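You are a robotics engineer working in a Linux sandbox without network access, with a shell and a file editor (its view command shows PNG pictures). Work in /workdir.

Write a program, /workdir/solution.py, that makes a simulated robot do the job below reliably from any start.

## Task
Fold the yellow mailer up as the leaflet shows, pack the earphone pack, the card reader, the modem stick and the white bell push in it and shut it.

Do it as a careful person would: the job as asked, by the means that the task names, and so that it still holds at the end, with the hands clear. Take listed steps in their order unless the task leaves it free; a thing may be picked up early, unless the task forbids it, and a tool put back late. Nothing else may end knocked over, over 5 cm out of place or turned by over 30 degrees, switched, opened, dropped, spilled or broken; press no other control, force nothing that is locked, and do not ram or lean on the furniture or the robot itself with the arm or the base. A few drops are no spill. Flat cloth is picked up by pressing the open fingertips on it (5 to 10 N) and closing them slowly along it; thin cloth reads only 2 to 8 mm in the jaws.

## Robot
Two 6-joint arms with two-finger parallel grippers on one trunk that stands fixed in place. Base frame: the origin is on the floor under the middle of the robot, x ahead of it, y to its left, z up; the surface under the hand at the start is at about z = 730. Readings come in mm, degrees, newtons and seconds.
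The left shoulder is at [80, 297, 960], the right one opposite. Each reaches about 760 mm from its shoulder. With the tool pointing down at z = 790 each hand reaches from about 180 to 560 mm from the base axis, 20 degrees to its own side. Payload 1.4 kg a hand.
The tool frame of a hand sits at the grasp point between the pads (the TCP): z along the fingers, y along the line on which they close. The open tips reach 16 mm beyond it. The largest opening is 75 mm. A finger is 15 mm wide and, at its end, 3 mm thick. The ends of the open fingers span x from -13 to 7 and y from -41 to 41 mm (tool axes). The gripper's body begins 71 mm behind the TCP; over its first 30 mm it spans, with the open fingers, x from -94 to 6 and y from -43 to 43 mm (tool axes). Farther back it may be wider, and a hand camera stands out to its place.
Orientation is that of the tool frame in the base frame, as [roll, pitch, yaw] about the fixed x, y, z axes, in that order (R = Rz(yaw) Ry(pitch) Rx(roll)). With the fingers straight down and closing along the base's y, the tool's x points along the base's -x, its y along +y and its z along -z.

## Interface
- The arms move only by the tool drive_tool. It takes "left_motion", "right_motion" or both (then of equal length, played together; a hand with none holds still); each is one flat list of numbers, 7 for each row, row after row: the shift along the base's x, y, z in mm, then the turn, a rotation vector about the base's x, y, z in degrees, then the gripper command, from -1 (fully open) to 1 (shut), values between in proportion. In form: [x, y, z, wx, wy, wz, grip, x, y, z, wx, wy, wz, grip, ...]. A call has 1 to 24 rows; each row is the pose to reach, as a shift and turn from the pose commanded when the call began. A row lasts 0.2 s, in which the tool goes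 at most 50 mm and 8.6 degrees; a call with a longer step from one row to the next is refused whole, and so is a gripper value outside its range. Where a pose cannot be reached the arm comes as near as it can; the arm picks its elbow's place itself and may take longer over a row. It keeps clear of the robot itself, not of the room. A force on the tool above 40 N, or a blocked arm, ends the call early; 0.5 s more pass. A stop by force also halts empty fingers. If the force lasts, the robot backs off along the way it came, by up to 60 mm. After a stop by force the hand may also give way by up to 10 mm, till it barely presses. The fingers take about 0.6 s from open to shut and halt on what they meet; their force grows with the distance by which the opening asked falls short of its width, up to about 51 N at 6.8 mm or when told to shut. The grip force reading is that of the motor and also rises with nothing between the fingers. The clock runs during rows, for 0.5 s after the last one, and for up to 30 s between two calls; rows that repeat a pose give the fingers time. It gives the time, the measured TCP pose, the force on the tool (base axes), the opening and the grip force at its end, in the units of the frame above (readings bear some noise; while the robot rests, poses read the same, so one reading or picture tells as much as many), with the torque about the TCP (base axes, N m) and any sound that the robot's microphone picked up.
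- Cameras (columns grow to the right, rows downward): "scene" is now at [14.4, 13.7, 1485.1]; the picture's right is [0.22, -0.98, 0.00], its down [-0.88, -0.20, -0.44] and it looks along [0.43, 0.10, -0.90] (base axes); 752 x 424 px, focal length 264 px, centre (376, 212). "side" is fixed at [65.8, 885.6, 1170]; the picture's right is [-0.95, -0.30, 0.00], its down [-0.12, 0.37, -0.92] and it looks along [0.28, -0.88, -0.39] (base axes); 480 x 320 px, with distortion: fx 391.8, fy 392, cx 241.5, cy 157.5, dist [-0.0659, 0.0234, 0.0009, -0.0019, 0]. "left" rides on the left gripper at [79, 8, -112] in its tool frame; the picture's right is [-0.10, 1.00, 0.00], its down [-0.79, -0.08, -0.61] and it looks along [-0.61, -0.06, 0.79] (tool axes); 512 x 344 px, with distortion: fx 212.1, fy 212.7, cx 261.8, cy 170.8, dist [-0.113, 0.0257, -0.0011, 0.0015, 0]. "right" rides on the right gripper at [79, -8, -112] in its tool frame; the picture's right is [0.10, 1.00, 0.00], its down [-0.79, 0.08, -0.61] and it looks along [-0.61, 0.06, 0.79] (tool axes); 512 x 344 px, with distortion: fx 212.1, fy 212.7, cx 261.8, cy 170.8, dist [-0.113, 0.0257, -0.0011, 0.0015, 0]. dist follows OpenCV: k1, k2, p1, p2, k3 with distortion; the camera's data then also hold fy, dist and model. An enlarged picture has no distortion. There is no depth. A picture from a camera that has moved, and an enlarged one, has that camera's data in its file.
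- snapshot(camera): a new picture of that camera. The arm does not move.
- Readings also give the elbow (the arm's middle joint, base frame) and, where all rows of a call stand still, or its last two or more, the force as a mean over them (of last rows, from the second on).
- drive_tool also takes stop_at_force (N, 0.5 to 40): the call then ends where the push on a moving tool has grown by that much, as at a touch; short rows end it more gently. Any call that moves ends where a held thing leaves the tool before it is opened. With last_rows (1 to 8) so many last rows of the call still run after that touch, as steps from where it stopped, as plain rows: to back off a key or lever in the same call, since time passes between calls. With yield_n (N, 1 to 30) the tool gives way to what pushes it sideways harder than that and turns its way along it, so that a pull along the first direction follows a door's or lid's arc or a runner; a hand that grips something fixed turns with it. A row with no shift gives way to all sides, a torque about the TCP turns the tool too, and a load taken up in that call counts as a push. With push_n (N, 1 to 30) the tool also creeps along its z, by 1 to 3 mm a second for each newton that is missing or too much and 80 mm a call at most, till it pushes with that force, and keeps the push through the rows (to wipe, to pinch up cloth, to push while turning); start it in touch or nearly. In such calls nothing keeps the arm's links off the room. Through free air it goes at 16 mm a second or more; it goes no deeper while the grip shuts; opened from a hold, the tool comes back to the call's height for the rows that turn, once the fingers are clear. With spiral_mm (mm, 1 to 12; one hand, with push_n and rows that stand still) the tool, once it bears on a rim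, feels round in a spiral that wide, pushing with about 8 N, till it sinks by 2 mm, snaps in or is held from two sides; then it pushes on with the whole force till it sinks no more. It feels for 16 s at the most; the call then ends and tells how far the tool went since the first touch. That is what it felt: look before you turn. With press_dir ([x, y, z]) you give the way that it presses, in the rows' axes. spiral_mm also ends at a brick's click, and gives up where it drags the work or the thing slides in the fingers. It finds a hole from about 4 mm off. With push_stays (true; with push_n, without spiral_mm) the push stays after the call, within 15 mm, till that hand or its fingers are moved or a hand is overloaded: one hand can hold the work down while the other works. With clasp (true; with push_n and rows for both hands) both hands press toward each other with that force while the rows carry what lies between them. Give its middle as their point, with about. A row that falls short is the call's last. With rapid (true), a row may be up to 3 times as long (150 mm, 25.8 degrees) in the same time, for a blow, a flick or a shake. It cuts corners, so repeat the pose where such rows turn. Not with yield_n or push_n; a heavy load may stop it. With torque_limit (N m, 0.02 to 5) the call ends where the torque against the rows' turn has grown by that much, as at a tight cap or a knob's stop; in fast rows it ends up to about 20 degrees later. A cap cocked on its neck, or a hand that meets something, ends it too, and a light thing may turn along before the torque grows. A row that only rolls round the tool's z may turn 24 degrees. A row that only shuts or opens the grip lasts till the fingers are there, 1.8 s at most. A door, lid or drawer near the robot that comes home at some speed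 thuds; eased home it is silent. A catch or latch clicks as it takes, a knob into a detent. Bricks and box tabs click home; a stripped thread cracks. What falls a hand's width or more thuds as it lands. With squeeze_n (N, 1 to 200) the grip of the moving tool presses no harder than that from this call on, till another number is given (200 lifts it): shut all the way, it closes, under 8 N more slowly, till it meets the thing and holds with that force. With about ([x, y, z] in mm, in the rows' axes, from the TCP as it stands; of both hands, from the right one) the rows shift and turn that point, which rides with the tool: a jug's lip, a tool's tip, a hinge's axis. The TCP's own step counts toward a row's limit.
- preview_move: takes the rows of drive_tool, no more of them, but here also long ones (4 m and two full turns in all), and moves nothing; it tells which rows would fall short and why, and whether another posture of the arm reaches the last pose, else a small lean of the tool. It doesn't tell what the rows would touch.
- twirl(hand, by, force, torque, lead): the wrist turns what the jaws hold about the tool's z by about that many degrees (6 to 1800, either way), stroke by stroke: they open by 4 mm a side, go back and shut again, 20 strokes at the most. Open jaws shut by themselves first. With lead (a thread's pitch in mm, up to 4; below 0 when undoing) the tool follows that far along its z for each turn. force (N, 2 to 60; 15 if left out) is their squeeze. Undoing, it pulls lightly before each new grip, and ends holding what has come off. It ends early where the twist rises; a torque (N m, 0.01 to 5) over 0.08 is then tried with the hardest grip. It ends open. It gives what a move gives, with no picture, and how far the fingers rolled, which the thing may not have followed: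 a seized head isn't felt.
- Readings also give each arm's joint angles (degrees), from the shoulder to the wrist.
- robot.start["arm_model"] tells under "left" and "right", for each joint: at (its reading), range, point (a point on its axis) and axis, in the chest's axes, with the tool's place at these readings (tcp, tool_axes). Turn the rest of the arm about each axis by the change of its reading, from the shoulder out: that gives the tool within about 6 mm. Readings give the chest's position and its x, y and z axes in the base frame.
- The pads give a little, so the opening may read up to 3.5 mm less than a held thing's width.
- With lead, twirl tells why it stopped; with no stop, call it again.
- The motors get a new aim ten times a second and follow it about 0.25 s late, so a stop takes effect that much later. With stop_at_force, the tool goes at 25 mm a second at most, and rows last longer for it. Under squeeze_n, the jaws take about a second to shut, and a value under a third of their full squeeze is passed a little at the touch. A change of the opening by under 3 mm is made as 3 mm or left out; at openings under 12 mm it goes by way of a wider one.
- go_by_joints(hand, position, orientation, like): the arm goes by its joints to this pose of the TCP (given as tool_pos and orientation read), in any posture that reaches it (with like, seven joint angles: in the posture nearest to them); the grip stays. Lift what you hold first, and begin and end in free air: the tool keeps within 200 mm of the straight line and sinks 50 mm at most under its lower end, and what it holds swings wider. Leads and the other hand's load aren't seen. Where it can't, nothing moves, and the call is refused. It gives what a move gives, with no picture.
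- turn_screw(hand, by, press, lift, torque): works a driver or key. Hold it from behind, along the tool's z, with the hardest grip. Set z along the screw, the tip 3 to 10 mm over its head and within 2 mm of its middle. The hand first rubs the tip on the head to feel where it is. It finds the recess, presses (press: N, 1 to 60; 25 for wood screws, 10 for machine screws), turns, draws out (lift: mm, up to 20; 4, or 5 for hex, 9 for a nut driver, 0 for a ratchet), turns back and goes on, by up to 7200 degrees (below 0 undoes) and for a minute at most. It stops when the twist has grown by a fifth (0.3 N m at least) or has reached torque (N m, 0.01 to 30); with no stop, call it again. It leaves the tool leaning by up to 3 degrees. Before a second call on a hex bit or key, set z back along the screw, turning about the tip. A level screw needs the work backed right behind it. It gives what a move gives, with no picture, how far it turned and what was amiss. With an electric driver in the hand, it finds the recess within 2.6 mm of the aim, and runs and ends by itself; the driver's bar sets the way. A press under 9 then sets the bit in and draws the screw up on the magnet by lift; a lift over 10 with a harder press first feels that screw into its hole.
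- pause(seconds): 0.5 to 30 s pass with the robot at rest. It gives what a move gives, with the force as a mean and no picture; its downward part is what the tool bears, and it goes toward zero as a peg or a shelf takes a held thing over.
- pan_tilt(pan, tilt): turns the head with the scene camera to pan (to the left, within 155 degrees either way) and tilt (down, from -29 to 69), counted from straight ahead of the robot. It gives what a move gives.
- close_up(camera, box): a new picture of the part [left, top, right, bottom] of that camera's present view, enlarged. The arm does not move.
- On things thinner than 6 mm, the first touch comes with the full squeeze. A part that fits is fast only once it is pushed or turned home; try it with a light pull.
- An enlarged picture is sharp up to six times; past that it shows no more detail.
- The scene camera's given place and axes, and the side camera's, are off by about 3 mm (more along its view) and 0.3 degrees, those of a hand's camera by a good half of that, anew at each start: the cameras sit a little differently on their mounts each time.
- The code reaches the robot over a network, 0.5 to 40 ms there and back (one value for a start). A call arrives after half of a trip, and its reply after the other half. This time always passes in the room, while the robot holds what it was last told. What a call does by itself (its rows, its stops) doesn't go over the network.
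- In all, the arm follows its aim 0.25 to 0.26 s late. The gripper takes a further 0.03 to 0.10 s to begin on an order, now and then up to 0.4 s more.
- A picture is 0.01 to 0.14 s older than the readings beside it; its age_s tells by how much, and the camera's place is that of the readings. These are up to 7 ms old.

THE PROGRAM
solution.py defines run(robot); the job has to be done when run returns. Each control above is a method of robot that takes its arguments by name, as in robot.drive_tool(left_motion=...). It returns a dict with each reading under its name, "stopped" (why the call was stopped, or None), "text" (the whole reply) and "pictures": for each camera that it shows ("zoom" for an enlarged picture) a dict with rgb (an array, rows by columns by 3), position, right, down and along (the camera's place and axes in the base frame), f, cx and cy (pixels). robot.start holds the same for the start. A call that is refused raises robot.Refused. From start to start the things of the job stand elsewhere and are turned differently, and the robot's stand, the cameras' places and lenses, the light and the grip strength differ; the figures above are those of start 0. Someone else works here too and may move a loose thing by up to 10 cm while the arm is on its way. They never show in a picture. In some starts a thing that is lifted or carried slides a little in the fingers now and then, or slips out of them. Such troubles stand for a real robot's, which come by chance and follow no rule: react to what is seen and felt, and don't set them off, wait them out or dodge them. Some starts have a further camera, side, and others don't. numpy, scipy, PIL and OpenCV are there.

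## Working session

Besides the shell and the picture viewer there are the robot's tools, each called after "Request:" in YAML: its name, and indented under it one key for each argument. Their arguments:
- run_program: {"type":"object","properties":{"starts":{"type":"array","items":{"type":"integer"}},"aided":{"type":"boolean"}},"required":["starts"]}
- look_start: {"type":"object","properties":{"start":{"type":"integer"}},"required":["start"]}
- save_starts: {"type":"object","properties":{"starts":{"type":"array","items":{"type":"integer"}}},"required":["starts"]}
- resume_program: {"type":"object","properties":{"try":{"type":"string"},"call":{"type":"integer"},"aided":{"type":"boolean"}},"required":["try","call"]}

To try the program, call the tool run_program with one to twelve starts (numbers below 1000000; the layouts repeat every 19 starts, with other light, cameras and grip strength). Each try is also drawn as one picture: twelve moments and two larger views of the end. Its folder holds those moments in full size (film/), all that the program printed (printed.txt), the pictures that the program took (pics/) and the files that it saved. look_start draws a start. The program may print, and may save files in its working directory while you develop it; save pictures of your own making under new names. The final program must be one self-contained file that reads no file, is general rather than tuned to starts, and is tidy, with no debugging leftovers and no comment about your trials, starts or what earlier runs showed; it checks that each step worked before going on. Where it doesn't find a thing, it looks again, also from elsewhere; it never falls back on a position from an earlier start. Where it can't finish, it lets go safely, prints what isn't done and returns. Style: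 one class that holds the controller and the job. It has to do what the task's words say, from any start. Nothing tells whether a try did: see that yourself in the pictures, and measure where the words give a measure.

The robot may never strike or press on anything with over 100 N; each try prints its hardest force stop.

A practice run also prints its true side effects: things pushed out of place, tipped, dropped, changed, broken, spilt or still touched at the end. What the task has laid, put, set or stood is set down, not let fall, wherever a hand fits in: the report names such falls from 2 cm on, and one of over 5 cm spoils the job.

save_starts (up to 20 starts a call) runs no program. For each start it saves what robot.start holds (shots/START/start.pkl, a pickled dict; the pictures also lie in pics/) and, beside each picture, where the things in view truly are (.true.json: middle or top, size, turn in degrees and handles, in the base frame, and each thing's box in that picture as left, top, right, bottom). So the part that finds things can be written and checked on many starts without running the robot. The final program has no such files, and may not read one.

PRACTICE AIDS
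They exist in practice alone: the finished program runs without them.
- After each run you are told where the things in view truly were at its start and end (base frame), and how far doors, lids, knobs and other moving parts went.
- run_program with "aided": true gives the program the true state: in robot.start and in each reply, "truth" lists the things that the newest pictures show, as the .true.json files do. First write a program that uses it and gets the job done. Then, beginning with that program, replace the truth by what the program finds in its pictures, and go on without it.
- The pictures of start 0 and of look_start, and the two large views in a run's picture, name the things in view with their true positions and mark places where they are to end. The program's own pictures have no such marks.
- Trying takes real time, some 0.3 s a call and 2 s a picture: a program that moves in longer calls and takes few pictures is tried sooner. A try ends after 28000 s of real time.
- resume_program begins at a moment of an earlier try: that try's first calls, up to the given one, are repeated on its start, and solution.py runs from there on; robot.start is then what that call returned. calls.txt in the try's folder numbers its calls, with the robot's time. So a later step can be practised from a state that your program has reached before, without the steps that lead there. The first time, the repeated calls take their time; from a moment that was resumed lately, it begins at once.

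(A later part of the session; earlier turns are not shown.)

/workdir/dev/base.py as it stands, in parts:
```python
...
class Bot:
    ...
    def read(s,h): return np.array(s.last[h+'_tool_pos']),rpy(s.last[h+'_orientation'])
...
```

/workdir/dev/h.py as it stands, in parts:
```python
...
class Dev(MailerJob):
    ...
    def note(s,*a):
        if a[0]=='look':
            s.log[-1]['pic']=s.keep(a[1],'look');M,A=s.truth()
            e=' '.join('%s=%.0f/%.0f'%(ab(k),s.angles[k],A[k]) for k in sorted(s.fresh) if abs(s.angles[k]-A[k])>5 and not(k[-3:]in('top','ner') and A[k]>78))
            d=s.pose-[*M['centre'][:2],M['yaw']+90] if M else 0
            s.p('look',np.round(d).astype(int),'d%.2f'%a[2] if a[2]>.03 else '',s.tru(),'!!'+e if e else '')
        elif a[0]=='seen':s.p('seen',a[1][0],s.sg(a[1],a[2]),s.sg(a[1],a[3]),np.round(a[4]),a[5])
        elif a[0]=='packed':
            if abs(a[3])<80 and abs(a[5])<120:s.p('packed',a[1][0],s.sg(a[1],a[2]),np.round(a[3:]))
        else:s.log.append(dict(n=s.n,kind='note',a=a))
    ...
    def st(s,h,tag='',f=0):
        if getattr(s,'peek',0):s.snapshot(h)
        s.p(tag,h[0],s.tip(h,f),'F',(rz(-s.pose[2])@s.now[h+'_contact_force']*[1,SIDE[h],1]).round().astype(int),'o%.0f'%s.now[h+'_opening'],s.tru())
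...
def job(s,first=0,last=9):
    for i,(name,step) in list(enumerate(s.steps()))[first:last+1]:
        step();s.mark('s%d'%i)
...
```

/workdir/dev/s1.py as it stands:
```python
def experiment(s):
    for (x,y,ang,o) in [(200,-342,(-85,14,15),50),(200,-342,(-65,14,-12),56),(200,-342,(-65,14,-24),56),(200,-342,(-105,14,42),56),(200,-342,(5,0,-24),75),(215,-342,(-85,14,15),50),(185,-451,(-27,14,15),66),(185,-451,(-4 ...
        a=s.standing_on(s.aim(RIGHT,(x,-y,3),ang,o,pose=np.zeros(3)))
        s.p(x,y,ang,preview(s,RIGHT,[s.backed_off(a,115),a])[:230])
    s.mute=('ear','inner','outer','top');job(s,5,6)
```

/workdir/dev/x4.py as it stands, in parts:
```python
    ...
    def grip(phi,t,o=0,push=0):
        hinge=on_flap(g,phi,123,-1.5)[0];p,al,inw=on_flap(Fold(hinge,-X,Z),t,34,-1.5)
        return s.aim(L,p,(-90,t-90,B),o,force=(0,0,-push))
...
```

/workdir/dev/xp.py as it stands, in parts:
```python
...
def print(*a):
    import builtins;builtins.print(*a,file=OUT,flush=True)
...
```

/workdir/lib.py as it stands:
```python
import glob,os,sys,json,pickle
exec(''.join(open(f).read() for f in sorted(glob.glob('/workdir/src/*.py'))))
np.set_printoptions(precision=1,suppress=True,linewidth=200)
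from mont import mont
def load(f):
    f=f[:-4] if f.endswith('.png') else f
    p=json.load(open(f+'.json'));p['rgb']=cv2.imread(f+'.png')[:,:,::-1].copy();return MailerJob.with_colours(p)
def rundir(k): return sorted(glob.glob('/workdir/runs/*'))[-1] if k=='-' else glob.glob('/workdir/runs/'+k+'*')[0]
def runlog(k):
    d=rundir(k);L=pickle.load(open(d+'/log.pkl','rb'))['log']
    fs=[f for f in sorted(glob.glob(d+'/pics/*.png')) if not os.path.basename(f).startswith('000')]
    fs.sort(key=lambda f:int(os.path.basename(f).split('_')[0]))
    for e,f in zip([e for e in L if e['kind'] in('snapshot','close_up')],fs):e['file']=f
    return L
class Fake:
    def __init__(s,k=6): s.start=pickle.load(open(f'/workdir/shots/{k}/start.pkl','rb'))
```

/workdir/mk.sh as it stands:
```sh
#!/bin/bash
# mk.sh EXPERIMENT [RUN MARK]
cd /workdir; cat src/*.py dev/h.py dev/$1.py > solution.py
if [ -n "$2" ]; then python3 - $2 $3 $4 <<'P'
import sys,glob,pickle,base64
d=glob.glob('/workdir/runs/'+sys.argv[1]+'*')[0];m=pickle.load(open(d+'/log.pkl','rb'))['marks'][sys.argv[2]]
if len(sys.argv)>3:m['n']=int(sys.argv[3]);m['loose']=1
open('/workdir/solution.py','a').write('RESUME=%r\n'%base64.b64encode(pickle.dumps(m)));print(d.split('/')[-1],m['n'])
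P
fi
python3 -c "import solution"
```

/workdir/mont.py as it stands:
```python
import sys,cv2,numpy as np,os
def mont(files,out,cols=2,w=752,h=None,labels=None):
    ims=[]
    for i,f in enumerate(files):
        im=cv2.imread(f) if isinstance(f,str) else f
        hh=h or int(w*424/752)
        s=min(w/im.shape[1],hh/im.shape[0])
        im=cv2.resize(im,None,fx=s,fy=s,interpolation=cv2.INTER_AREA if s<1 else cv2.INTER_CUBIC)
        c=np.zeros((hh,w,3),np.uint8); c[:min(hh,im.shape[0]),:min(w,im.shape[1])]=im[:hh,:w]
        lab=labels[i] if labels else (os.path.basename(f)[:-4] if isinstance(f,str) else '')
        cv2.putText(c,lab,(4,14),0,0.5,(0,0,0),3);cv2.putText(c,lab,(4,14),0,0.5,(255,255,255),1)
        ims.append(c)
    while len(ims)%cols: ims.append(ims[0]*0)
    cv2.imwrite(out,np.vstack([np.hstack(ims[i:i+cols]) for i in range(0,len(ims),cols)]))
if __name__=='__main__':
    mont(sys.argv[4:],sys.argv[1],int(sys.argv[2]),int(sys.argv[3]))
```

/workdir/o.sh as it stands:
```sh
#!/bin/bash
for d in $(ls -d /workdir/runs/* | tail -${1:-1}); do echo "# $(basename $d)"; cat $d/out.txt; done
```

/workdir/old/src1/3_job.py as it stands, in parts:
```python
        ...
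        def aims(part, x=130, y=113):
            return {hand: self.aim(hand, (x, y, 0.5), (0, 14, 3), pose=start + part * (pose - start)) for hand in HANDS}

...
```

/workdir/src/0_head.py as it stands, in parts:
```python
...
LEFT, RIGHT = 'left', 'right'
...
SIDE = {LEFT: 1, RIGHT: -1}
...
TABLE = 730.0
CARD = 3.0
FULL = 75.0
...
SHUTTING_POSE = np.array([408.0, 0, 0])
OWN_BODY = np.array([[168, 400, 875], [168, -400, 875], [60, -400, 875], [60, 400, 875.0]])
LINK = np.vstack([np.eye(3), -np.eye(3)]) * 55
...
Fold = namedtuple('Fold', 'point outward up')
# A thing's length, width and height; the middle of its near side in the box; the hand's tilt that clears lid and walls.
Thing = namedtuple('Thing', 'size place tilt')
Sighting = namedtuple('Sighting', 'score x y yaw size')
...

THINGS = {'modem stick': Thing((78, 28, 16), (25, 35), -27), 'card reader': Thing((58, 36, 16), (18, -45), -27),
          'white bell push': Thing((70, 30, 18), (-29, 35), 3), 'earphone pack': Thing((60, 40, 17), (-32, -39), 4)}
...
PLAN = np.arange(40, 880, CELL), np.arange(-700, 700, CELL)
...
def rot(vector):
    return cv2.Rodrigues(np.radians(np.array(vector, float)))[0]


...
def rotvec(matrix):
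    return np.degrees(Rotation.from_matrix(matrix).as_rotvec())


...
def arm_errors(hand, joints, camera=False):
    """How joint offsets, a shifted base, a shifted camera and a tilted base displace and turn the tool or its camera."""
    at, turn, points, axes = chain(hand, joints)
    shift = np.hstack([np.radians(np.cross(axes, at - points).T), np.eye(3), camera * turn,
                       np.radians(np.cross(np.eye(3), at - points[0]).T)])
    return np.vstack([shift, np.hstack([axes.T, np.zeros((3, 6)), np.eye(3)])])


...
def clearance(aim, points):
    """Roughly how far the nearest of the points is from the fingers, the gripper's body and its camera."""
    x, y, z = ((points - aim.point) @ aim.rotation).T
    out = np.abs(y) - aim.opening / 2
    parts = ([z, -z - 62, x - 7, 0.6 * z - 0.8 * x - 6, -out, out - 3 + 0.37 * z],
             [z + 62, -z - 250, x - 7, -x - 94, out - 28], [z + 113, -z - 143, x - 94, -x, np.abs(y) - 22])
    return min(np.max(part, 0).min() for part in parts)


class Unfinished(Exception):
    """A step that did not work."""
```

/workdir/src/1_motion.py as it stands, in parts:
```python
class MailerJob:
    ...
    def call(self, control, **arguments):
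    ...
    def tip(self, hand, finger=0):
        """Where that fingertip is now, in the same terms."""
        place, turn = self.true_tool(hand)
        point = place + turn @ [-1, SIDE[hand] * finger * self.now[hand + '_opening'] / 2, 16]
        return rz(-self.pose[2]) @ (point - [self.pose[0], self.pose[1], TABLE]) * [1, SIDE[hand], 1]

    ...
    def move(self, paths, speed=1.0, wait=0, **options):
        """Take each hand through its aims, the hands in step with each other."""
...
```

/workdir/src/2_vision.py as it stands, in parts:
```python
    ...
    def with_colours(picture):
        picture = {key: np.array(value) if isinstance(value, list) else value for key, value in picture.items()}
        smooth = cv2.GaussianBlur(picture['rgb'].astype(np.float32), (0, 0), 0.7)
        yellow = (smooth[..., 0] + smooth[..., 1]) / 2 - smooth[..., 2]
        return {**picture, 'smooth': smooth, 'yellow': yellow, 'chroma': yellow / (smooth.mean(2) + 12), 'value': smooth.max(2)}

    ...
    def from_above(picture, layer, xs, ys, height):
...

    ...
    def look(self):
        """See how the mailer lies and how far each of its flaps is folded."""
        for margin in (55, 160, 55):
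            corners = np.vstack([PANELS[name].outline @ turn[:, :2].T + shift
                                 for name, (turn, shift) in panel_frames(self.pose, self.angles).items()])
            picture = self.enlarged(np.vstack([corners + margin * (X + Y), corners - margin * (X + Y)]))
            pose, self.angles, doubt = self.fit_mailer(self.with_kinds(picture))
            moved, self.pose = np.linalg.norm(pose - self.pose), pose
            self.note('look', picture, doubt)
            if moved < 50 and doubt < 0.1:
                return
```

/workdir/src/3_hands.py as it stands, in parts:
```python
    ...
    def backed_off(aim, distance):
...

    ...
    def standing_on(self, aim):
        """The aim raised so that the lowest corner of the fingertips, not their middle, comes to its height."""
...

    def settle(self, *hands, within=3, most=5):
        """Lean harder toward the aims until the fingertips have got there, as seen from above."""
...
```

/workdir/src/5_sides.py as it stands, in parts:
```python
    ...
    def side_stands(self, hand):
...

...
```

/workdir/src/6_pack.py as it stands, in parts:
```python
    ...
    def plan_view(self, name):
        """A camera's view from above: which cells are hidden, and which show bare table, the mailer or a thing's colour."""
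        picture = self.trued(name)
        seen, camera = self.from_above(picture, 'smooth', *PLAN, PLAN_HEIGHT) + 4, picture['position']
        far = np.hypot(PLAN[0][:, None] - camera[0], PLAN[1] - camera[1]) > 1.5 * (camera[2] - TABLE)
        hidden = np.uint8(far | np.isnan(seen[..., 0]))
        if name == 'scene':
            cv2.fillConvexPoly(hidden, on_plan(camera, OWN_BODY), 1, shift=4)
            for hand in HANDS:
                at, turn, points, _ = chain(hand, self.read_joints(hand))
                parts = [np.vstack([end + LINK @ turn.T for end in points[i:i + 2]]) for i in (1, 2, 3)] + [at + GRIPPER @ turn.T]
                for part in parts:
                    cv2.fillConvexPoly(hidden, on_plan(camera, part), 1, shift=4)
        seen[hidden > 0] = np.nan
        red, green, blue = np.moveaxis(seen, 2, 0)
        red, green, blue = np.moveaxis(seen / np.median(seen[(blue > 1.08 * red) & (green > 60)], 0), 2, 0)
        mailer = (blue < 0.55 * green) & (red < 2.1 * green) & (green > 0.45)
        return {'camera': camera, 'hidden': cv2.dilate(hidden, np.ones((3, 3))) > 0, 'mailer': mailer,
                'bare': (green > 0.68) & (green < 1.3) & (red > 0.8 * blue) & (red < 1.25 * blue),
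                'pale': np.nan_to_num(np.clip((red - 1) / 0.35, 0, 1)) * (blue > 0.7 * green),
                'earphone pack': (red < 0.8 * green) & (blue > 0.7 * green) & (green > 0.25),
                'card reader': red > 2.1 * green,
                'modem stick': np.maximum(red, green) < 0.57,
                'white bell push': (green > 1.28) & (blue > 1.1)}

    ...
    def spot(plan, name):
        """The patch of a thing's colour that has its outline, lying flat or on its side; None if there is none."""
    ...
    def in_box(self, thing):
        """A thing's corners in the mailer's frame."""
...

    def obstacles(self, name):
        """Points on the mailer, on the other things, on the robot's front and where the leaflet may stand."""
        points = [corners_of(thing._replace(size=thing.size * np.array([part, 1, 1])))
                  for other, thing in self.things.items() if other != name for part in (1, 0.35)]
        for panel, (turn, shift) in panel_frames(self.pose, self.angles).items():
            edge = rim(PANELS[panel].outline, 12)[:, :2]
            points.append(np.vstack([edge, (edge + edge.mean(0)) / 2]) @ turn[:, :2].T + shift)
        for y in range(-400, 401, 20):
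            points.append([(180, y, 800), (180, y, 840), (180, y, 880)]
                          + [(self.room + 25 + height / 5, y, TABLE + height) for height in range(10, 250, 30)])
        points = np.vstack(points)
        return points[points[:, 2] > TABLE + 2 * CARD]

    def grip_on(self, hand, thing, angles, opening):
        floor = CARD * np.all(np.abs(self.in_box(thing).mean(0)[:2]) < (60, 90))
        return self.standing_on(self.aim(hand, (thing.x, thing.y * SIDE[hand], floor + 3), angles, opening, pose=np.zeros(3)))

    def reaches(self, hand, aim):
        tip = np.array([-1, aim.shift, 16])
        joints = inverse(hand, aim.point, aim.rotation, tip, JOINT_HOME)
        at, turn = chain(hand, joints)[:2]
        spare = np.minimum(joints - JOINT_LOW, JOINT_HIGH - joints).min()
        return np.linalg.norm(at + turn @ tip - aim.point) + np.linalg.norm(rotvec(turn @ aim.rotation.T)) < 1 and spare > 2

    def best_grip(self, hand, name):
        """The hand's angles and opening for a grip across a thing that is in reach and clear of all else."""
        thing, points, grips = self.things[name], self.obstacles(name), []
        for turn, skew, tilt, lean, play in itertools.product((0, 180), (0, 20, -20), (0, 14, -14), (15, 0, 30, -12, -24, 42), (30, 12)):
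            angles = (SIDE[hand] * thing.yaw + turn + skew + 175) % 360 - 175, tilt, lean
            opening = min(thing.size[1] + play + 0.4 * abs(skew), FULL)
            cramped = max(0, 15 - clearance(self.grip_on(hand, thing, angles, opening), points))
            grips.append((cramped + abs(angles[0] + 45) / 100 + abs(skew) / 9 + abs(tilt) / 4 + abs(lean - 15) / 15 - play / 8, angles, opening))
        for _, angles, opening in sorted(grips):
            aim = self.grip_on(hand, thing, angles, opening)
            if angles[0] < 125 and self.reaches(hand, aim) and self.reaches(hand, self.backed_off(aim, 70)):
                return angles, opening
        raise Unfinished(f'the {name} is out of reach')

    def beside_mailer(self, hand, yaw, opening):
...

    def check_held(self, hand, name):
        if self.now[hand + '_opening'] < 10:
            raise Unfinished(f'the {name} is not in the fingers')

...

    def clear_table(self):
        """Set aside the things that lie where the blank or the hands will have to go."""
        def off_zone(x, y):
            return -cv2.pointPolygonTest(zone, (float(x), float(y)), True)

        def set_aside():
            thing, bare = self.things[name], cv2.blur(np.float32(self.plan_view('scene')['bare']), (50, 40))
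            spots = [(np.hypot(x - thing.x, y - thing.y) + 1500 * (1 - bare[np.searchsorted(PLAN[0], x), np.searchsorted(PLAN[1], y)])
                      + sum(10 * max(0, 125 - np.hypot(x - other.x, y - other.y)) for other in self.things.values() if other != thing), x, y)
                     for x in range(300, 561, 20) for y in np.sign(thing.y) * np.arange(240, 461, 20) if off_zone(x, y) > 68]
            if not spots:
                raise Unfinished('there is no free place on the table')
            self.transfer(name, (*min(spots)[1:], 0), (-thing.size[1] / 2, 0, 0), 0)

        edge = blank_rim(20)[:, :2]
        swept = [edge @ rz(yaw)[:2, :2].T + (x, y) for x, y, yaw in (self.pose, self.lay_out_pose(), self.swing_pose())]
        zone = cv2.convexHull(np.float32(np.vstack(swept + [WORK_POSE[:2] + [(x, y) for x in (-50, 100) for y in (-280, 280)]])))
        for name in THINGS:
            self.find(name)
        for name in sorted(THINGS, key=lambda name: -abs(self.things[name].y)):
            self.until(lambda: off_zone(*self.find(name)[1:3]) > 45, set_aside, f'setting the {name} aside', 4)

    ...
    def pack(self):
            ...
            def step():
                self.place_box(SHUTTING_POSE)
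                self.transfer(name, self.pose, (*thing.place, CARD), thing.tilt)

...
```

View /workdir/runs/065_start4/film.png

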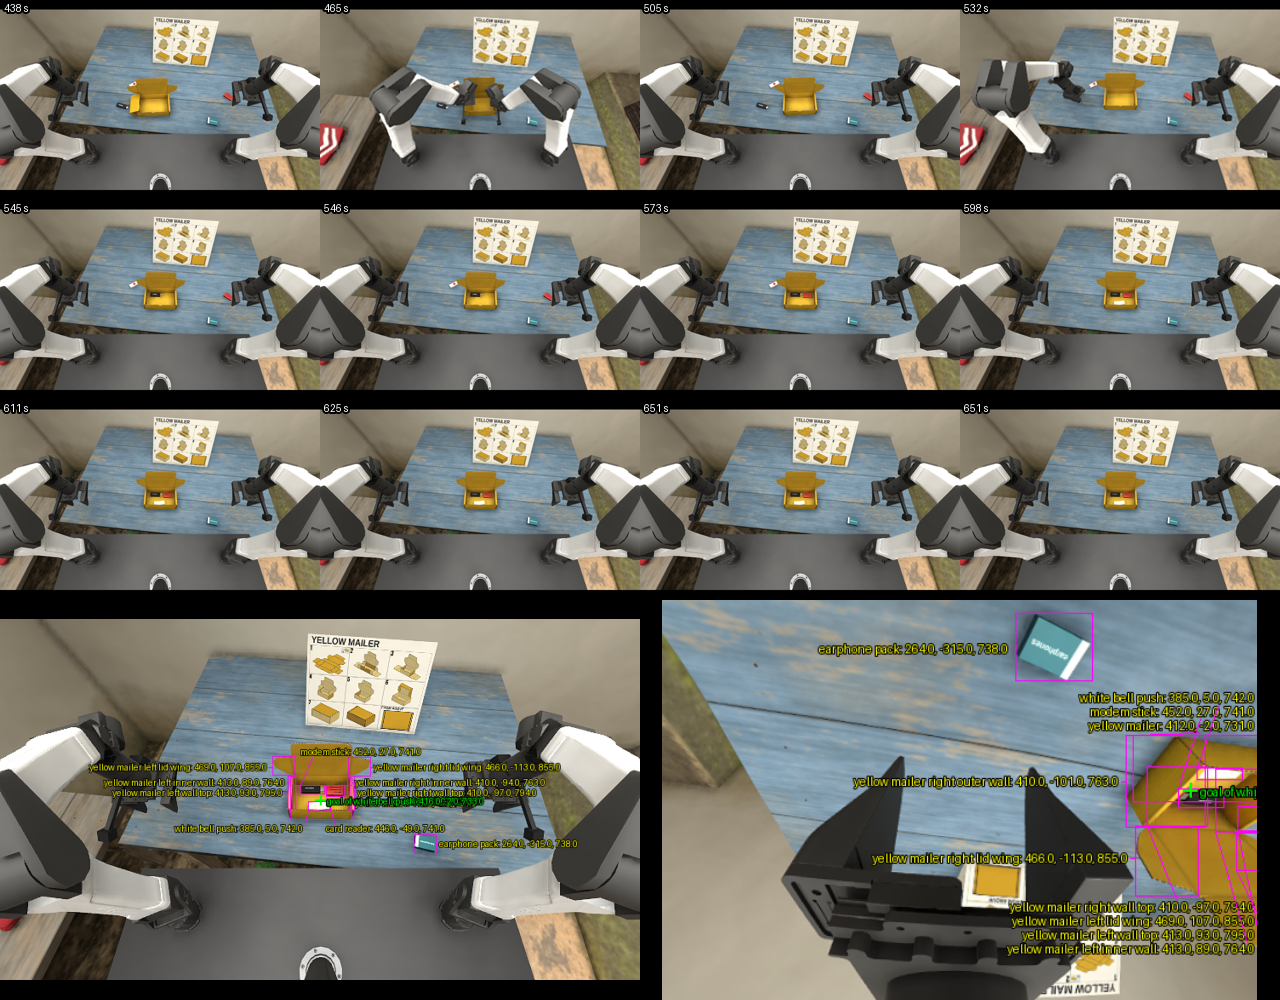

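```bash
cd /workdir && python3 - <<'P'
exec(open('lib.py').read())
for k,pxs in((15,[(521,245),(555,291),(300,298)]),(12,[(178,751-424),(240,708-424)]),(5,[(1350-752,799-424),(1320-752,680-424)])):
    p=load(glob.glob(f'shots/{k}/pics/*scene.png')[0])
    for u,v in pxs:
        d=p['along']+p['right']*(u-p['cx'])/p['f']+p['down']*(v-p['cy'])/p['f'];print(k,p['position']+d*(875-p['position'][2])/d[2])
P
cat >> lib.py <<'P'
def ownpic(run,name):
    d=pickle.load(open(rundir(run)+'/log.pkl','rb'))['pics'];p=dict(d[[k for k in d if name in k][0]])
    p['rgb']=cv2.imdecode(np.frombuffer(p.pop('jpg'),np.uint8),1)[:,:,::-1].copy();return MailerJob.with_colours(p)
P
python3 - <<'P'
exec(open('lib.py').read())
s=MailerJob(Fake());rows=[]
for nm,n in(('421left','white bell push'),('362left','modem stick')):
    p=ownpic('065',nm);s.trued=lambda c:p;plan=s.plan_view(LEFT);im=np.nan_to_num(s.from_above(p,'smooth',*PLAN,10)).astype(np.uint8)
    m=np.dstack([plan[n],plan['mailer'],plan['bare']]).astype(np.uint8)*200
    c=int((p['position'][1]-150+700)/2);sl=np.s_[90:262,c-100:c+100]
    rows.append(np.hstack([p['rgb']]+[cv2.resize(a[sl],None,fx=2,fy=2) for a in(im,m)]))
cv2.imwrite('v/a.png',np.vstack(rows)[:,:,::-1])
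P
```

```text
15 [  43.9 -421.   875. ]
15 [ -75.3 -425.7  875. ]
15 [138.1 104.4 875. ]
12 [-75.3 422.8 875. ]
12 [ 35.1 330.9 875. ]
5 [ -79.7 -418.8  875. ]
5 [ 149.3 -464.   875. ]
```

View /workdir/v/a.png

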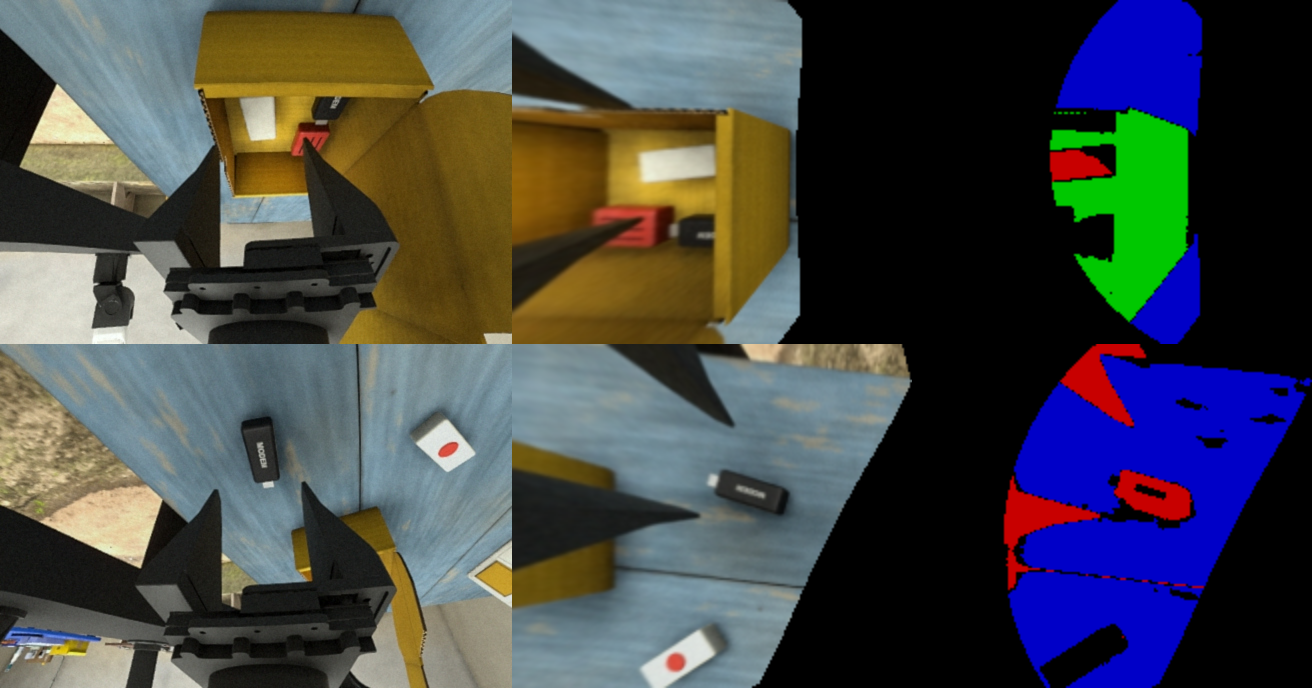

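```bash
cd /workdir && python3 - <<'P'
f='src/6_pack.py';t=open(f).read()
t=t.replace("> 1.5 * (camera[2] - TABLE)","> 200 + camera[2] - TABLE")
t=t.replace("""        for y in range(-400, 401, 20):
            points.append([(180, y, 800), (180, y, 840), (180, y, 880)]
""","""        for y in range(-440, 441, 20):
            points.append([(170, y, 800), (170, y, 840), (170, y, 880)]
""")
t=t.replace("""        return np.linalg.norm(at + turn @ tip - aim.point) + np.linalg.norm(rotvec(turn @ aim.rotation.T)) < 1 and spare > 2
""","""        if np.linalg.norm(at + turn @ tip - aim.point) + np.linalg.norm(rotvec(turn @ aim.rotation.T)) > 1 or spare < 2:
            return False
        error, (place, rotation) = arm_errors(hand, joints) @ self.arm[hand], self.ordered[hand]
        row = [*(at - error[:3] - 4 * X - place), *rotvec(rot(-error[3:]) @ turn @ rotation.T), 1 - 2 * aim.opening / FULL]
        return 'fall short' not in self.call('preview_move', **{hand + '_motion': [float(value) for value in row]})['text']
""")
a=t.index("    def check_held");b=t.index("    def clear_table")
t=t[:a]+'''    def holds_thing(self, hand):
        return self.aims[hand].opening == 0 and self.now[hand + '_opening'] > 10

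    def come_over(self, hand, name):
        """Come over a thing and see from there where it is now. Returns the hand's angles and opening for the grip."""
        yaw = 0
        for _ in range(4):
            planned, (angles, opening) = self.things[name], self.best_grip(hand, name)
            over = self.backed_off(self.grip_on(hand, planned, angles, opening), 70)
            self.move({hand: [self.beside_mailer(hand, (yaw + angles[0]) / 2, opening), self.backed_off(over, 45)]}, speed=2)
            self.move({hand: over}, wait=1)
            thing = planned if self.boxed(planned) else self.spot(self.plan_view(hand), name)
            self.note('seen', name, planned, thing, angles, opening)
            if not thing:
                break
            self.things[name], turn = thing, (thing.yaw - planned.yaw + 90) % 180 - 90
            yaw = angles[0] + SIDE[hand] * turn
            if np.hypot(thing.x - planned.x, thing.y - planned.y) < 22 and abs(turn) < 20:
                return (yaw, *angles[1:]), min(opening - planned.size[1] + thing.size[1], FULL)
        raise Unfinished(f'the {name} is not under the hand')

    def take(self, hand, name):
        angles, opening = self.come_over(hand, name)
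        thing = self.things[name]
        wide, shut = (self.grip_on(hand, thing, angles, width) for width in (opening, thing.size[1]))
        self.move({hand: self.backed_off(wide, thing.size[2] + 12)})
        self.settle(hand, within=2)
        force = self.aims[hand].force
        self.move({hand: wide._replace(force=force)}, speed=0.4)
        self.move({hand: shut._replace(opening=0, force=force)}, wait=7, squeeze_n=12)
        self.st(hand, 'gripped')
        if not self.holds_thing(hand):
            raise Unfinished(f'the fingers closed beside the {name}')
        return angles

    def set_down(self, hand, way, over, down):
        """Lift the held thing, carry it over its place, lower it until it lies there and let go."""
        self.carrying = True
        self.move({hand: self.backed_off(self.aims[hand], max(100 - self.tip(hand)[2], 5))})
        self.move({hand: [way, over._replace(opening=0)]}, speed=1.5)
        self.move({hand: self.backed_off(down, 26)._replace(opening=0)}, speed=0.8)
        self.settle(hand, within=2)
        self.move({hand: down._replace(opening=0, force=self.aims[hand].force - Z)}, speed=0.3, wait=1)
        self.st(hand, 'put', -1)
        self.carrying = False
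        width = self.now[hand + '_opening']
        free = self.aims[hand]._replace(opening=width + 10, shift=np.sign(down.shift) * (width / 2 + 3))
        self.move({hand: free}, wait=4)
        self.move({hand: [self.backed_off(free, 25)._replace(force=free.force), over._replace(opening=free.opening)]}, squeeze_n=200)
        self.move({hand: way._replace(opening=FULL)}, speed=2)

    def transfer(self, name, pose, place, tilt):
        """Pick a thing up and set it down crosswise, with the foot of its near side at a place in the frame of a pose."""
        def aim(tilt):
            point = np.multiply(place, [1, SIDE[hand], 1]) + np.clip(self.tip(hand)[2], 3, 9) * Z
            return self.aim(hand, point, (-90, tilt, np.clip(lean, 8, 22)), self.now[hand + '_opening'], -1, pose=pose)

        hand = LEFT if self.things[name].y > 0 else RIGHT
        yaw, _, lean = self.take(hand, name)
        taken, way = self.aims[hand], self.beside_mailer(hand, (yaw - 90) / 2, 0)
        try:
            self.set_down(hand, way, self.backed_off(aim(tilt), 108), aim(tilt))
        except Unfinished:
            if self.holds_thing(hand):
                self.set_down(hand, way, self.backed_off(taken, 100), taken)
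            raise

'''+t[b:]
t=t.replace('''        def aim(tilt):
            point = np.multiply(place, [1, SIDE[hand], 1]) + np.clip(self.tip(hand)[2], 3, 9) * Z
            return self.aim(hand, point, (-90, tilt, np.clip(lean, 8, 22)), self.now[hand + '_opening'], -1, pose=pose)

''','').replace("""        try:
            self.set_down(hand, way, self.backed_off(aim(tilt), 108), aim(tilt))
""","""        point = np.multiply(place, [1, SIDE[hand], 1]) + np.clip(self.tip(hand)[2], 3, 9) * Z
        down = self.aim(hand, point, (-90, tilt, np.clip(lean, 8, 20)), self.now[hand + '_opening'], -1, pose=pose)
        try:
            self.set_down(hand, way, self.backed_off(down, 108), down)
""")
t=t.replace('''    def obstacles(''','''    def boxed(self, thing):
        return self.side_stands(LEFT) and np.all(np.abs(self.in_box(thing).mean(0)[:2]) < (60, 90))

    def obstacles(''')
t=t.replace("""        floor = CARD * np.all(np.abs(self.in_box(thing).mean(0)[:2]) < (60, 90))
        return self.standing_on(self.aim(hand, (thing.x, thing.y * SIDE[hand], floor + 3), angles, opening, pose=np.zeros(3)))
""","""        point = thing.x, thing.y * SIDE[hand], 3 + CARD * self.boxed(thing)
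        return self.standing_on(self.aim(hand, point, angles, opening, pose=np.zeros(3)))
""")
t=t.replace("(15, 0, 30, -12, -24, 42)","(12, 0, 27, -12, -24, 42)").replace("abs(lean - 15) / 15","abs(lean - 12) / 13")
t=t.replace("(*thing.place, CARD), thing.tilt)","(*thing.place, CARD), thing.tilt - max(self.angles['lid'], 6))")
open(f,'w').write(t)
f='src/0_head.py';t=open(f).read()
a=t.index("THINGS = ");b=t.index("CELL = ")
t=t[:a]+"""THINGS = {'modem stick': Thing((78, 28, 16), (26, 43), -20), 'white bell push': Thing((70, 30, 18), (24, -43), -20),
          'card reader': Thing((58, 36, 16), (-22, 38), -4), 'earphone pack': Thing((60, 40, 17), (-25, -38), -4)}
"""+t[b:]
t=t.replace("the hand's tilt that clears lid and walls","the hand's tilt away from the lid")
t=t.replace("from the fingers, the gripper's body and its camera","from the fingers, the gripper's body, its camera and the wrist")
t=t.replace("""             [z + 62, -z - 250, x - 7, -x - 94, out - 28], [z + 113, -z - 143, x - 94, -x, np.abs(y) - 22])""","""             [z + 62, -z - 140, x - 7, -x - 94, out - 28], [z + 113, -z - 143, x - 94, -x, np.abs(y) - 22],
             [z + 145, np.hypot(x + 44, y) - 75])""")
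t=t.replace("[[168, 400, 875], [168, -400, 875], [60, -400, 875], [60, 400, 875.0]]","[[168, 430, 875], [168, -430, 875], [60, -430, 875], [60, 430, 875.0]]")
open(f,'w').write(t)
open('dev/s1.py','w').write('''def experiment(s):
    for x,y,yaw in [(200,-342,85),(185,-451,27),(247,320,32),(257,-233,135),(698,233,11)]:
        s.things={'card reader':Sighting(1,x,y,yaw,(58,36,16))};t=time.time()
        try:s.p(x,y,s.best_grip(LEFT if y>0 else RIGHT,'card reader'),time.time()-t)
        except Unfinished as e:s.p(x,y,e,time.time()-t)
    s.things={}
    s.mute=('ear','inner','outer','top');job(s,5,6)
''')
P
./mk.sh s1 063 s3
```

```text
063_start4 348
```

Request:
resume_program:
  try: "063_start4"
  call: 348
  aided: true

```text
start 4: the program ran to its end; ended at 795 s after 208 calls; force stops 0; side effects: none; picture: runs/066_start4/film.png
truly, at the start (base frame, mm): yellow mailer middle [409.0, -74.0, 731.0], turned -95.0 degrees; earphone pack middle [264.0, -315.0, 738.0], turned -105.0 degrees; yellow mailer inside top [413.0, -74.0, 733.0], turned -95.0 degrees; card reader middle [438.0, -457.0, 738.0], turned -132.0 degrees; modem stick middle [370.0, 271.0, 738.0], turned -105.0 degrees; white bell push middle [521.0, 169.0, 739.0], turned 97.0 degrees; yellow mailer left front ear middle [328.0, 56.0, 731.0], turned to -0.0 degrees (shut 90.0, open 0.0); yellow mailer left wall top middle [423.0, 91.0, 731.0], turned to 0.0 degrees (shut 90.0, open 0.0); yellow mailer left outer wall middle [420.0, 56.0, 731.0], turned to 0.0 degrees (shut 90.0, open 0.0); yellow mailer left inner wall middle [425.0, 125.0, 731.0], turned to 0.0 degrees (shut 90.0, open 0.0); yellow mailer front wall middle [317.0, -66.0, 731.0], turned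 to 0.0 degrees (shut 90.0, open 0.0); yellow mailer right front ear middle [308.0, -188.0, 731.0], turned to -0.0 degrees (shut 90.0, open 0.0); yellow mailer left back ear middle [511.0, 41.0, 731.0], turned to 0.0 degrees (shut 90.0, open 0.0); yellow mailer right wall top middle [396.0, -238.0, 731.0], turned to 0.0 degrees (shut 90.0, open 0.0); yellow mailer right inner wall middle [393.0, -272.0, 731.0], turned to 0.0 degrees (shut 90.0, open 0.0); yellow mailer right outer wall middle [399.0, -203.0, 731.0], turned to 0.0 degrees (shut 90.0, open 0.0)
truly, at the end (base frame, mm): yellow mailer middle [413.0, -9.0, 731.0], turned -89.0 degrees; earphone pack middle [411.0, -48.0, 741.0], turned -86.0 degrees; card reader middle [409.0, 24.0, 741.0], turned -89.0 degrees; modem stick middle [454.0, 32.0, 741.0], turned -87.0 degrees; white bell push middle [456.0, -44.0, 742.0], turned 91.0 degrees; yellow mailer right wall top middle [415.0, -104.0, 794.0], turned to 92.7 degrees (shut 90.0, open 0.0); yellow mailer right outer wall middle [415.0, -108.0, 763.0], turned to 89.6 degrees (shut 90.0, open 0.0); yellow mailer right inner wall middle [415.0, -101.0, 763.0], turned to 86.6 degrees (shut 90.0, open 0.0); yellow mailer left wall top middle [410.0, 86.0, 795.0], turned to 89.2 degrees (shut 90.0, open 0.0); yellow mailer right lid wing middle [415.0, -94.0, 769.0], turned to 96.7 degrees (shut 90.0, open 0.0); yellow mailer left outer wall middle [410.0, 89.0, 763.0], turned to 89.6 degrees (shut 90.0, open 0.0); yellow mailer left inner wall middle [410.0, 82.0, 764.0], turned to 90.2 degrees (shut 90.0, open 0.0); yellow mailer left lid wing middle [411.0, 74.0, 769.0], turned to 97.9 degrees (shut 90.0, open 0.0); yellow mailer front wall middle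 [351.0, -11.0, 763.0], turned to 89.2 degrees (shut 90.0, open 0.0); yellow mailer tuck flap middle [354.0, -11.0, 762.0], turned to 88.5 degrees (shut 90.0, open 0.0); yellow mailer lid middle [413.0, -9.0, 792.0], turned to 91.1 degrees (shut 90.0, open 0.0)
truly, parts that move: yellow mailer left front ear turns from 90 (shut) to 0 (open) degrees: -0 at the start, -0 to -0 on the way, -0 at the end; yellow mailer left wall top turns from 90 (shut) to 0 (open) degrees: 0 at the start, 0 to 89.5 on the way, 89.2 at the end; yellow mailer left outer wall turns from 90 (shut) to 0 (open) degrees: 0 at the start, 0 to 89.6 on the way, 89.6 at the end; yellow mailer left inner wall turns from 90 (shut) to 0 (open) degrees: 0 at the start, 0 to 90.2 on the way, 90.2 at the end; yellow mailer front wall turns from 90 (shut) to 0 (open) degrees: 0 at the start, 0 to 90.9 on the way, 89.2 at the end; yellow mailer right front ear turns from 90 (shut) to 0 (open) degrees: -0 at the start, -0 to 89.6 on the way, 89.5 at the end; yellow mailer left back ear turns from 90 (shut) to 0 (open) degrees: 0 at the start, 0 to 89.5 on the way, 89.5 at the end; yellow mailer right wall top turns from 90 (shut) to 0 (open) degrees: 0 at the start, 0 to 92.9 on the way, 92.7 at the end
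```

```bash
cd /workdir && ./o.sh 1 | cut -c1-200
```

```text
# 066_start4
350 200 -342 ((-65, 14, -24), 56.0) 0.42960333824157715
352 185 -451 ((-7, 14, -24), 74.0) 0.3533029556274414
354 247 320 ((32, 0, -24), 66.0) 0.3185427188873291
356 257 -233 ((45, 0, -12), 66.0) 0.338228702545166
358 698 233 ((11, 0, 42), 66.0) 0.42294764518737793
364 carried l [-59.   20.6  35.4] F [-4  2 -1] o2 M[411, -5, 735],0,t1 ba=90 fr=90 li=7
369 look [-2 -1  0]  M[407, -1, 731],0,t0 lwi=-1 
374 seen m 0.70(366,242,69)e(-3,-1,-4) 0.71(370,246,69)e(1,3,-4) [-111    0   12] 58.0
378 gripped l [-36.5 246.9   2.5] F [-2  0  2] o27 M[407, -1, 731],0,t0 ba=90 fl=-1 fr=90 lwi=-1 li=7
384 put l [23.9 45.3  5.5] F [-4  4  4] o27 M[408, -1, 731],0,t0 ba=90 fr=90 lwi=-1 li=7
389 look [-1 -1  0]  M[409, -1, 731],0,t0 fl=-1 lwi=-1 
390 packed m 0.65(446,42,87)Se(-2,4,-2) [28. 48.  5. 83.]
396 seen w 0.66(530,182,123)e(-6,2,0) 0.61(536,178,126)e(0,-2,3) [-57   0   0] 60.0
403 gripped l [136.3 174.1   3.1] F [-6  3  1] o30 M[409, -1, 731],0,t0 ba=90 fl=-1 fr=90 lwi=-1 li=7
410 put l [ 26.1 -49.9  16.5] F [-4  5  5] o30 M[413, -8, 731],2,t0 ba=90 fr=90 li=7
415 look [-1  0  0] d0.05 M[413, -9, 731],3,t0 lwi=-1 
416 packed w 0.75(452,-42,90)e(-4,0,0) [ 22.  55. -70.   1.]
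424 seen c 0.68(442,-458,51)e(4,-1,3) 0.80(438,-456,48)e(0,1,0) [-51   0  12] 66.0
428 gripped r [  7.  446.8   3. ] F [-3 -1  2] o36 M[413, -9, 731],3,t0 fl=-1 fr=90 lwi=-1
433 put r [-19.2 -35.9   7.3] F [-4  3  2] o36 M[413, -9, 731],3,t0 ba=90 fr=90 lwi=-1 li=7
438 look [-2  0  1] d0.08 M[411, -9, 731],2,t0 fl=-1 fr=90 lwi=-1 
439 packed c 0.73(406,24,93)e(-1,-1,1) [-20.  17.   5.  63.]
445 seen e 0.76(262,-320,75)e(-2,-5,0) 0.74(262,-316,72)e(-2,-1,-3) [-75   0  12] 70.0
451 gripped r [-160.4  299.     2.7] F [ 0 -1  1] o39 M[411, -9, 731],2,t0 ba=90 fr=90 lwi=-1
458 put r [-22.   36.1   7.5] F [-2  3  2] o39 M[410, -9, 731],2,t0 ba=90 fr=90 li=7
463 look [-2 -1  0] d0.12 M[408, -9, 731],2,t0 fl=-1 fr=89 lwi=-1 
464 look [-2 -1  0] d0.11 M[408, -9, 731],2,t0 fl=-1 fr=89 lwi=-1 
465 look [-2 -1  0] d0.12 M[408, -9, 731],2,t0 fl=-1 fr=89 lwi=-1 
466 packed e 0.54(402,-46,93)Se(-6,1,-1) [-15.   4. -66.  -6.]
466 == s5 t=634 M[408, -9, 731],2,t0 fl=-1 fr=89 lwi=-1
481 creased 173 r41 [0.  2.9] l [ 49.4  47.7 119.5] F [-5  4  2] o0 M[407, -9, 731],2,t0 fl=-1 fr=90 lwi=166 li=2
489 look [-2  0  0] d0.13 M[407, -9, 731],2,t0 fl=-1 fr=90 lwi=98 
490 look [-2  0  0] d0.11 M[407, -9, 731],2,t0 fl=-1 fr=90 lwi=98 
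491 look [-2  0  0] d0.13 M[407, -9, 731],2,t0 fl=-1 fr=90 lwi=98 
506 creased 175 r41 [0.  2.7] r [ 50.6  47.3 119.4] F [-5  4 -1] o0 M[409, -9, 731],2,t0 fl=-1 fr=90 li=2 rwi=164
514 look [-2  0  0] d0.14 M[410, -9, 731],2,t0 fl=-1 fr=90 lwi=98 rwi=97 
515 look [-2  0  0] d0.12 M[410, -9, 731],2,t0 fl=-1 fr=90 lwi=98 rwi=97 
516 look [-2 -1  0] d0.14 M[410, -9, 731],2,t0 fl=-1 fr=90 lwi=98 rwi=97 
516 == wings t=714 M[410, -9, 731],2,t0 fl=-1 fr=90 lwi=98 rwi=97
525 bent l [ 11.3  25.5 185.1] F [-1  0  8] o2 M[408, -9, 731],2,t0 ba=88 fl=74 fr=90 lwi=98 li=11 rwi=97
530 over l [ 22.8  25.7 168.2] F [-6  1  8] o29 M[408, -9, 731],2,t0 ba=87 fl=116 fr=90 lwi=98 li=9 rwi=97
538 look [-2 -2  0] d0.17 M[408, -8, 731],2,t0 fl=68 fr=90 lwi=98 rwi=97 
539 look [-2 -2  0] d0.15 M[408, -8, 731],2,t0 fl=68 fr=90 lwi=98 rwi=97 
540 look [-2 -2  0] d0.17 M[408, -8, 731],2,t0 fl=68 fr=90 lwi=98 rwi=97 
540 == flap t=760 M[408, -8, 731],2,t0 fl=68 fr=90 lwi=98 rwi=97
543 roll8 l [ 27.3  43.9 172.2] F [5 0 1] o57 M[407, -8, 731],2,t0 ba=90 fl=78 fr=90 lwi=98 li=11 rwi=97
544 roll11 l [ 13.7  45.1 158.7] F [5 0 2] o51 M[407, -8, 731],2,t0 ba=91 fl=97 fr=90 lwi=98 li=18 rwi=97
545 roll14 l [  4.9  45.  150. ] F [3 1 4] o42 M[407, -8, 731],2,t0 ba=91 fl=111 fr=90 lwi=98 li=24 rwi=97
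546 roll25 l [ -7.4  45.5 141.1] F [ 6 -1  2] o42 M[407, -8, 731],2,t0 ba=91 fl=112 fr=90 lwi=98 li=32 rwi=97
547 roll42 l [-26.1  46.5 121.1] F [2 0 1] o42 M[407, -8, 731],2,t0 ba=91 fl=112 fr=90 lwi=98 li=47 rwi=97
548 roll56 l [-37.4  47.5  98.6] F [0 0 3] o43 M[408, -8, 731],2,t0 ba=91 fl=110 fr=90 lwi=98 li=62 rwi=97
549 roll67 l [-42.7  47.6  83.9] F [-1  2  6] o42 M[410, -8, 731],1,t0 ba=91 fl=108 fr=90 lwi=98 li=70 rwi=97
549 tucked l [-42.7  47.6  83.9] F [-1  2  6] o42 M[410, -8, 731],1,t0 ba=91 fl=108 fr=90 lwi=98 li=70 rwi=97
553 shut l [-29.1  50.3  64.6] F [-1  1 16] o57 M[413, -9, 731],1,t0 ba=91 fl=88 fr=89 lwi=98 li=91 rwi=97
556 look [-3 -2  0]  M[413, -9, 731],1,t0 fl=88 fr=89 lwi=98 rwi=97 !!lwi=72/98 rwi=78/97
556 == s6 t=795 M[413, -9, 731],1,t0 fl=88 fr=89 lwi=98 rwi=97
556 end t=795 real=571
```

```bash
cd /workdir && python3 - <<'P'
f='src/6_pack.py';t=open(f).read()
t=t.replace("0.92)))","0.85)))")
t=t.replace("opening = min(thing.size[1] + play + 0.4 * abs(skew), FULL)","opening = min(THINGS[name].size[1] + play + 0.4 * abs(skew), FULL)")
t=t.replace("""            grips.append((cramped + abs(angles[0] + 45) / 100 + abs(skew) / 9 + abs(tilt) / 4 + abs(lean - 12) / 13 - play / 8, angles, opening))
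""","""            awkward = abs(angles[0] + 45) / 100 + abs(skew) / 9 + abs(tilt) / 4 + abs(lean - THINGS[name].lean) / 13
            grips.append((cramped + awkward - play / 8, angles, opening))
""")
t=t.replace("return (yaw, *angles[1:]), min(opening - planned.size[1] + thing.size[1], FULL)","return (yaw, *angles[1:]), opening")
t=t.replace("""        down = self.aim(hand, point, (-90, tilt, np.clip(lean, 8, 20)), self""","""        lean = np.clip(lean, THINGS[name].lean - 3, THINGS[name].lean + 6) if point[1] > -40 else 26
        down = self.aim(hand, point, (-90, tilt, lean), self""")
open(f,'w').write(t)
f='src/0_head.py';t=open(f).read()
a=t.index("THINGS = ");b=t.index("CELL = ")
t=t[:a]+"""THINGS = {'modem stick': Thing((78, 28, 16), (26, 43), -20, 14), 'white bell push': Thing((70, 30, 18), (24, -43), -20, 22),
          'card reader': Thing((58, 36, 16), (-22, 38), -4, 16), 'earphone pack': Thing((60, 40, 17), (-24, -38), -4, 11)}
"""+t[b:]
t=t.replace("the hand's tilt away from the lid","the hand's tilt from the lid and its lean").replace("'size place tilt')","'size place tilt lean')")
open(f,'w').write(t)
f='src/2_vision.py';t=open(f).read()
t=t.replace("doubt < 0.1:","doubt < 0.25:");open(f,'w').write(t)
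f='dev/h.py';t=open(f).read()
t=t.replace("if a[2]>.03","if a[2]>.18");open(f,'w').write(t)
P
grep -v "down\|hold" runs/059_start4/out.txt | sed -n '14,34p' | cut -c1-170; grep -v "down\|hold" runs/059_start7/out.txt | head -14 | cut -c1-150;  grep -v "down\|hold" runs/059_start17/out.txt | head -12 | cut -c1-150
```

```text
58 swung l [ 29.   60.7 153.3] F [-9  1 -2] o2 M[418, -3, 788],-2,t67 ba=67 fr=28 lou=2 rou=2
64 carried l [-58.6  65.5  39.6] F [2 2 7] o2 M[381, 5, 731],1,t0 ba=28 fr=88 lbea=1 lin=2 lou=2 lto=3 lwi=1
70 look [378.1   3.5   1.3] M[380, 4, 732],1,t0 lbea=1 lin=1 lto=1 rbea=1
70 == started t=97 M[380, 4, 732],1,t0 lbea=1 lin=1 lto=1 rbea=1
83 creased 139 r46 [0.9 6.2] l [-27.3  47.3  32.7] F [-8  1  6] o35 M[380, 4, 731],1,t0 ba=28 fr=137 lbea=1 lfea=-5 lto=1 rbea=1 rfea=-5
89 look [378.1   3.5   1.3] M[380, 4, 732],1,t0 lbea=1 lfea=-1 lin=1 lto=1 rbea=1 rfea=-1
101 creased 150 r148 [0.4 1.9] l [-65.5 105.6  77.1] F [2 2 4] o40 M[379, 4, 732],1,t0 lfea=-1 lwi=10 rbea=-3 rfea=-1 rwi=1
107 look [377.1   3.5   1.3] M[379, 4, 732],1,t0 lfea=-1 lin=1 lto=1 lwi=1 rfea=-1 rwi=1
118 creased 149 r148 [0.5 1. ] l [-65.2 102.2  78.5] F [2 1 4] o40 M[379, 4, 732],1,t0 lfea=-1 lwi=7 li=21 rbea=-3 rfea=-1 rwi=1
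124 look [377.1   3.5   1.3] M[379, 4, 732],1,t0 lfea=-1 lin=1 lto=1 lwi=1 rfea=-1 rwi=1
124 == s1 t=188 M[379, 4, 732],1,t0 lfea=-1 lin=1 lto=1 lwi=1 rfea=-1 rwi=1
138 creased 159 r40 [0.  0.9] l [-49.7  58.4  29.5] F [-3  4  2] o0 M[379, 4, 732],1,t0 fr=75 lbea=-1 lfea=159 rbea=-1 rfea=-1
152 creased 160 r42 [0.1 1. ] l [56.5 56.3 44.4] F [-4  5  2] o0 M[379, 4, 732],1,t0 ba=64 lbea=152 lfea=94 lwi=1 li=8 rfea=-1
158 look [377.1   4.5   1.3] M[379, 5, 732],1,t0 lbea=90 lfea=94 lwi=1 rfea=-1
172 creased 160 r41 [-0.1  0.9] r [-53.3  57.4  31.2] F [-2  4  2] o0 M[380, 5, 732],1,t0 fr=73 lbea=90 lfea=94 rbea=-1 rfea=162
193 creased 65 r34 [3. 5.] r [ 67.9 111.1  84.5] F [ 0 17  6] o0 M[380, 7, 751],1,t11 lbea=90 lfea=93 lou=12 rbea=20 rwi=5
199 look [378.1   3.5   1.3] M[380, 4, 732],1,t0 lfea=93 lwi=-1 rfea=96
213 creased 159 r41 [-0.1  1.4] r [64.6 57.4 45.1] F [-6  5  1] o0 M[380, 4, 732],1,t0 ba=62 lfea=93 li=7 rbea=157 rfea=96
219 look [378.1   3.5   1.3] M[380, 4, 732],1,t0 lbea=89 lfea=93 lwi=-1 rfea=96
219 == s2 t=332 M[380, 4, 732],1,t0 lbea=89 lfea=93 lwi=-1 rfea=96
223 lifted r [-46.9  42.9  87.4] F [-6  3  0] o2 M[382, 5, 758],1,t24 ba=62 fr=74 lbea=89 lfea=93 rbea=93 rfea=96
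31 == s0 t=27 M[236, -48, 731],-25,t0 
32 look [240.3 -50.3 -24.4] M[236, -48, 731],-25,t0 
35 landed l [131.1 119.7  -0.6] F [5 0 5] o0 M[236, -48, 731],-25,t0 
35 landed r [131.  120.9   1.1] F [2 0 7] o0 M[236, -48, 731],-25,t0 
37 slid l [142.1 118.4   3.7] F [4 0 6] o0 M[291, -60, 732],-38,t0 
37 slid r [123.4 123.4   1.3] F [-6  4  7] o0 M[291, -60, 732],-38,t0 
41 settled l [140.  121.2   1.4] F [-4 -1 11] o0 M[295, -74, 732],-33,t0 
41 settled r [138.1 116.6   0.7] F [0 3 8] o0 M[295, -74, 732],-33,t0 
46 look [298.3 -75.3 -33.4] M[294, -73, 732],-34,t0 
46 ^^^^^^^^^^^
               for hand, aim in aims.items()}, speed=2)
               ^^^^^^^^^^^^^^^^^^^^^^^^^^^^^^^^^^^^^^^^
  File "solution.py", line 359, in move
    self.drive({hand: path + path[-1:] * wait for hand, path in rows.items()}, **options)
31 == s0 t=26 M[308, -35, 731],0,t0 
32 look [303.6 -36.1  -0.1] M[308, -35, 731],0,t0 
35 landed l [132.3 118.7  -1.1] F [0 0 5] o0 M[308, -35, 731],0,t0 
35 landed r [128.3 118.2   0.5] F [-3  2  8] o0 M[308, -35, 731],0,t0 
37 slid l [121.7 126.7   0.5] F [-3  4  6] o0 M[332, -40, 732],-30,t0 
37 slid r [144.9  91.6  -0.7] F [ 6 -3  8] o0 M[332, -40, 732],-30,t0 
41 settled l [145.6 113.6   2.7] F [-2  1 10] o0 M[340, -44, 732],-36,t0 
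41 settled r [145.8  98.4  -1.8] F [ 1 -7 15] o0 M[340, -44, 732],-36,t0 
46 look [330.6 -43.1 -38.1] M[335, -42, 732],-38,t0 
46 == slid t=49 M[335, -42, 732],-38,t0 
51 table l [-137.4   79.7   -1. ] F [0 1 6] o66 M[336, -42, 732],-38,t0 
54 pushed 12 l [-121.9   82.1    2.1] F [-7  1 -1] o67 M[336, -42, 732],-38,t0 
```

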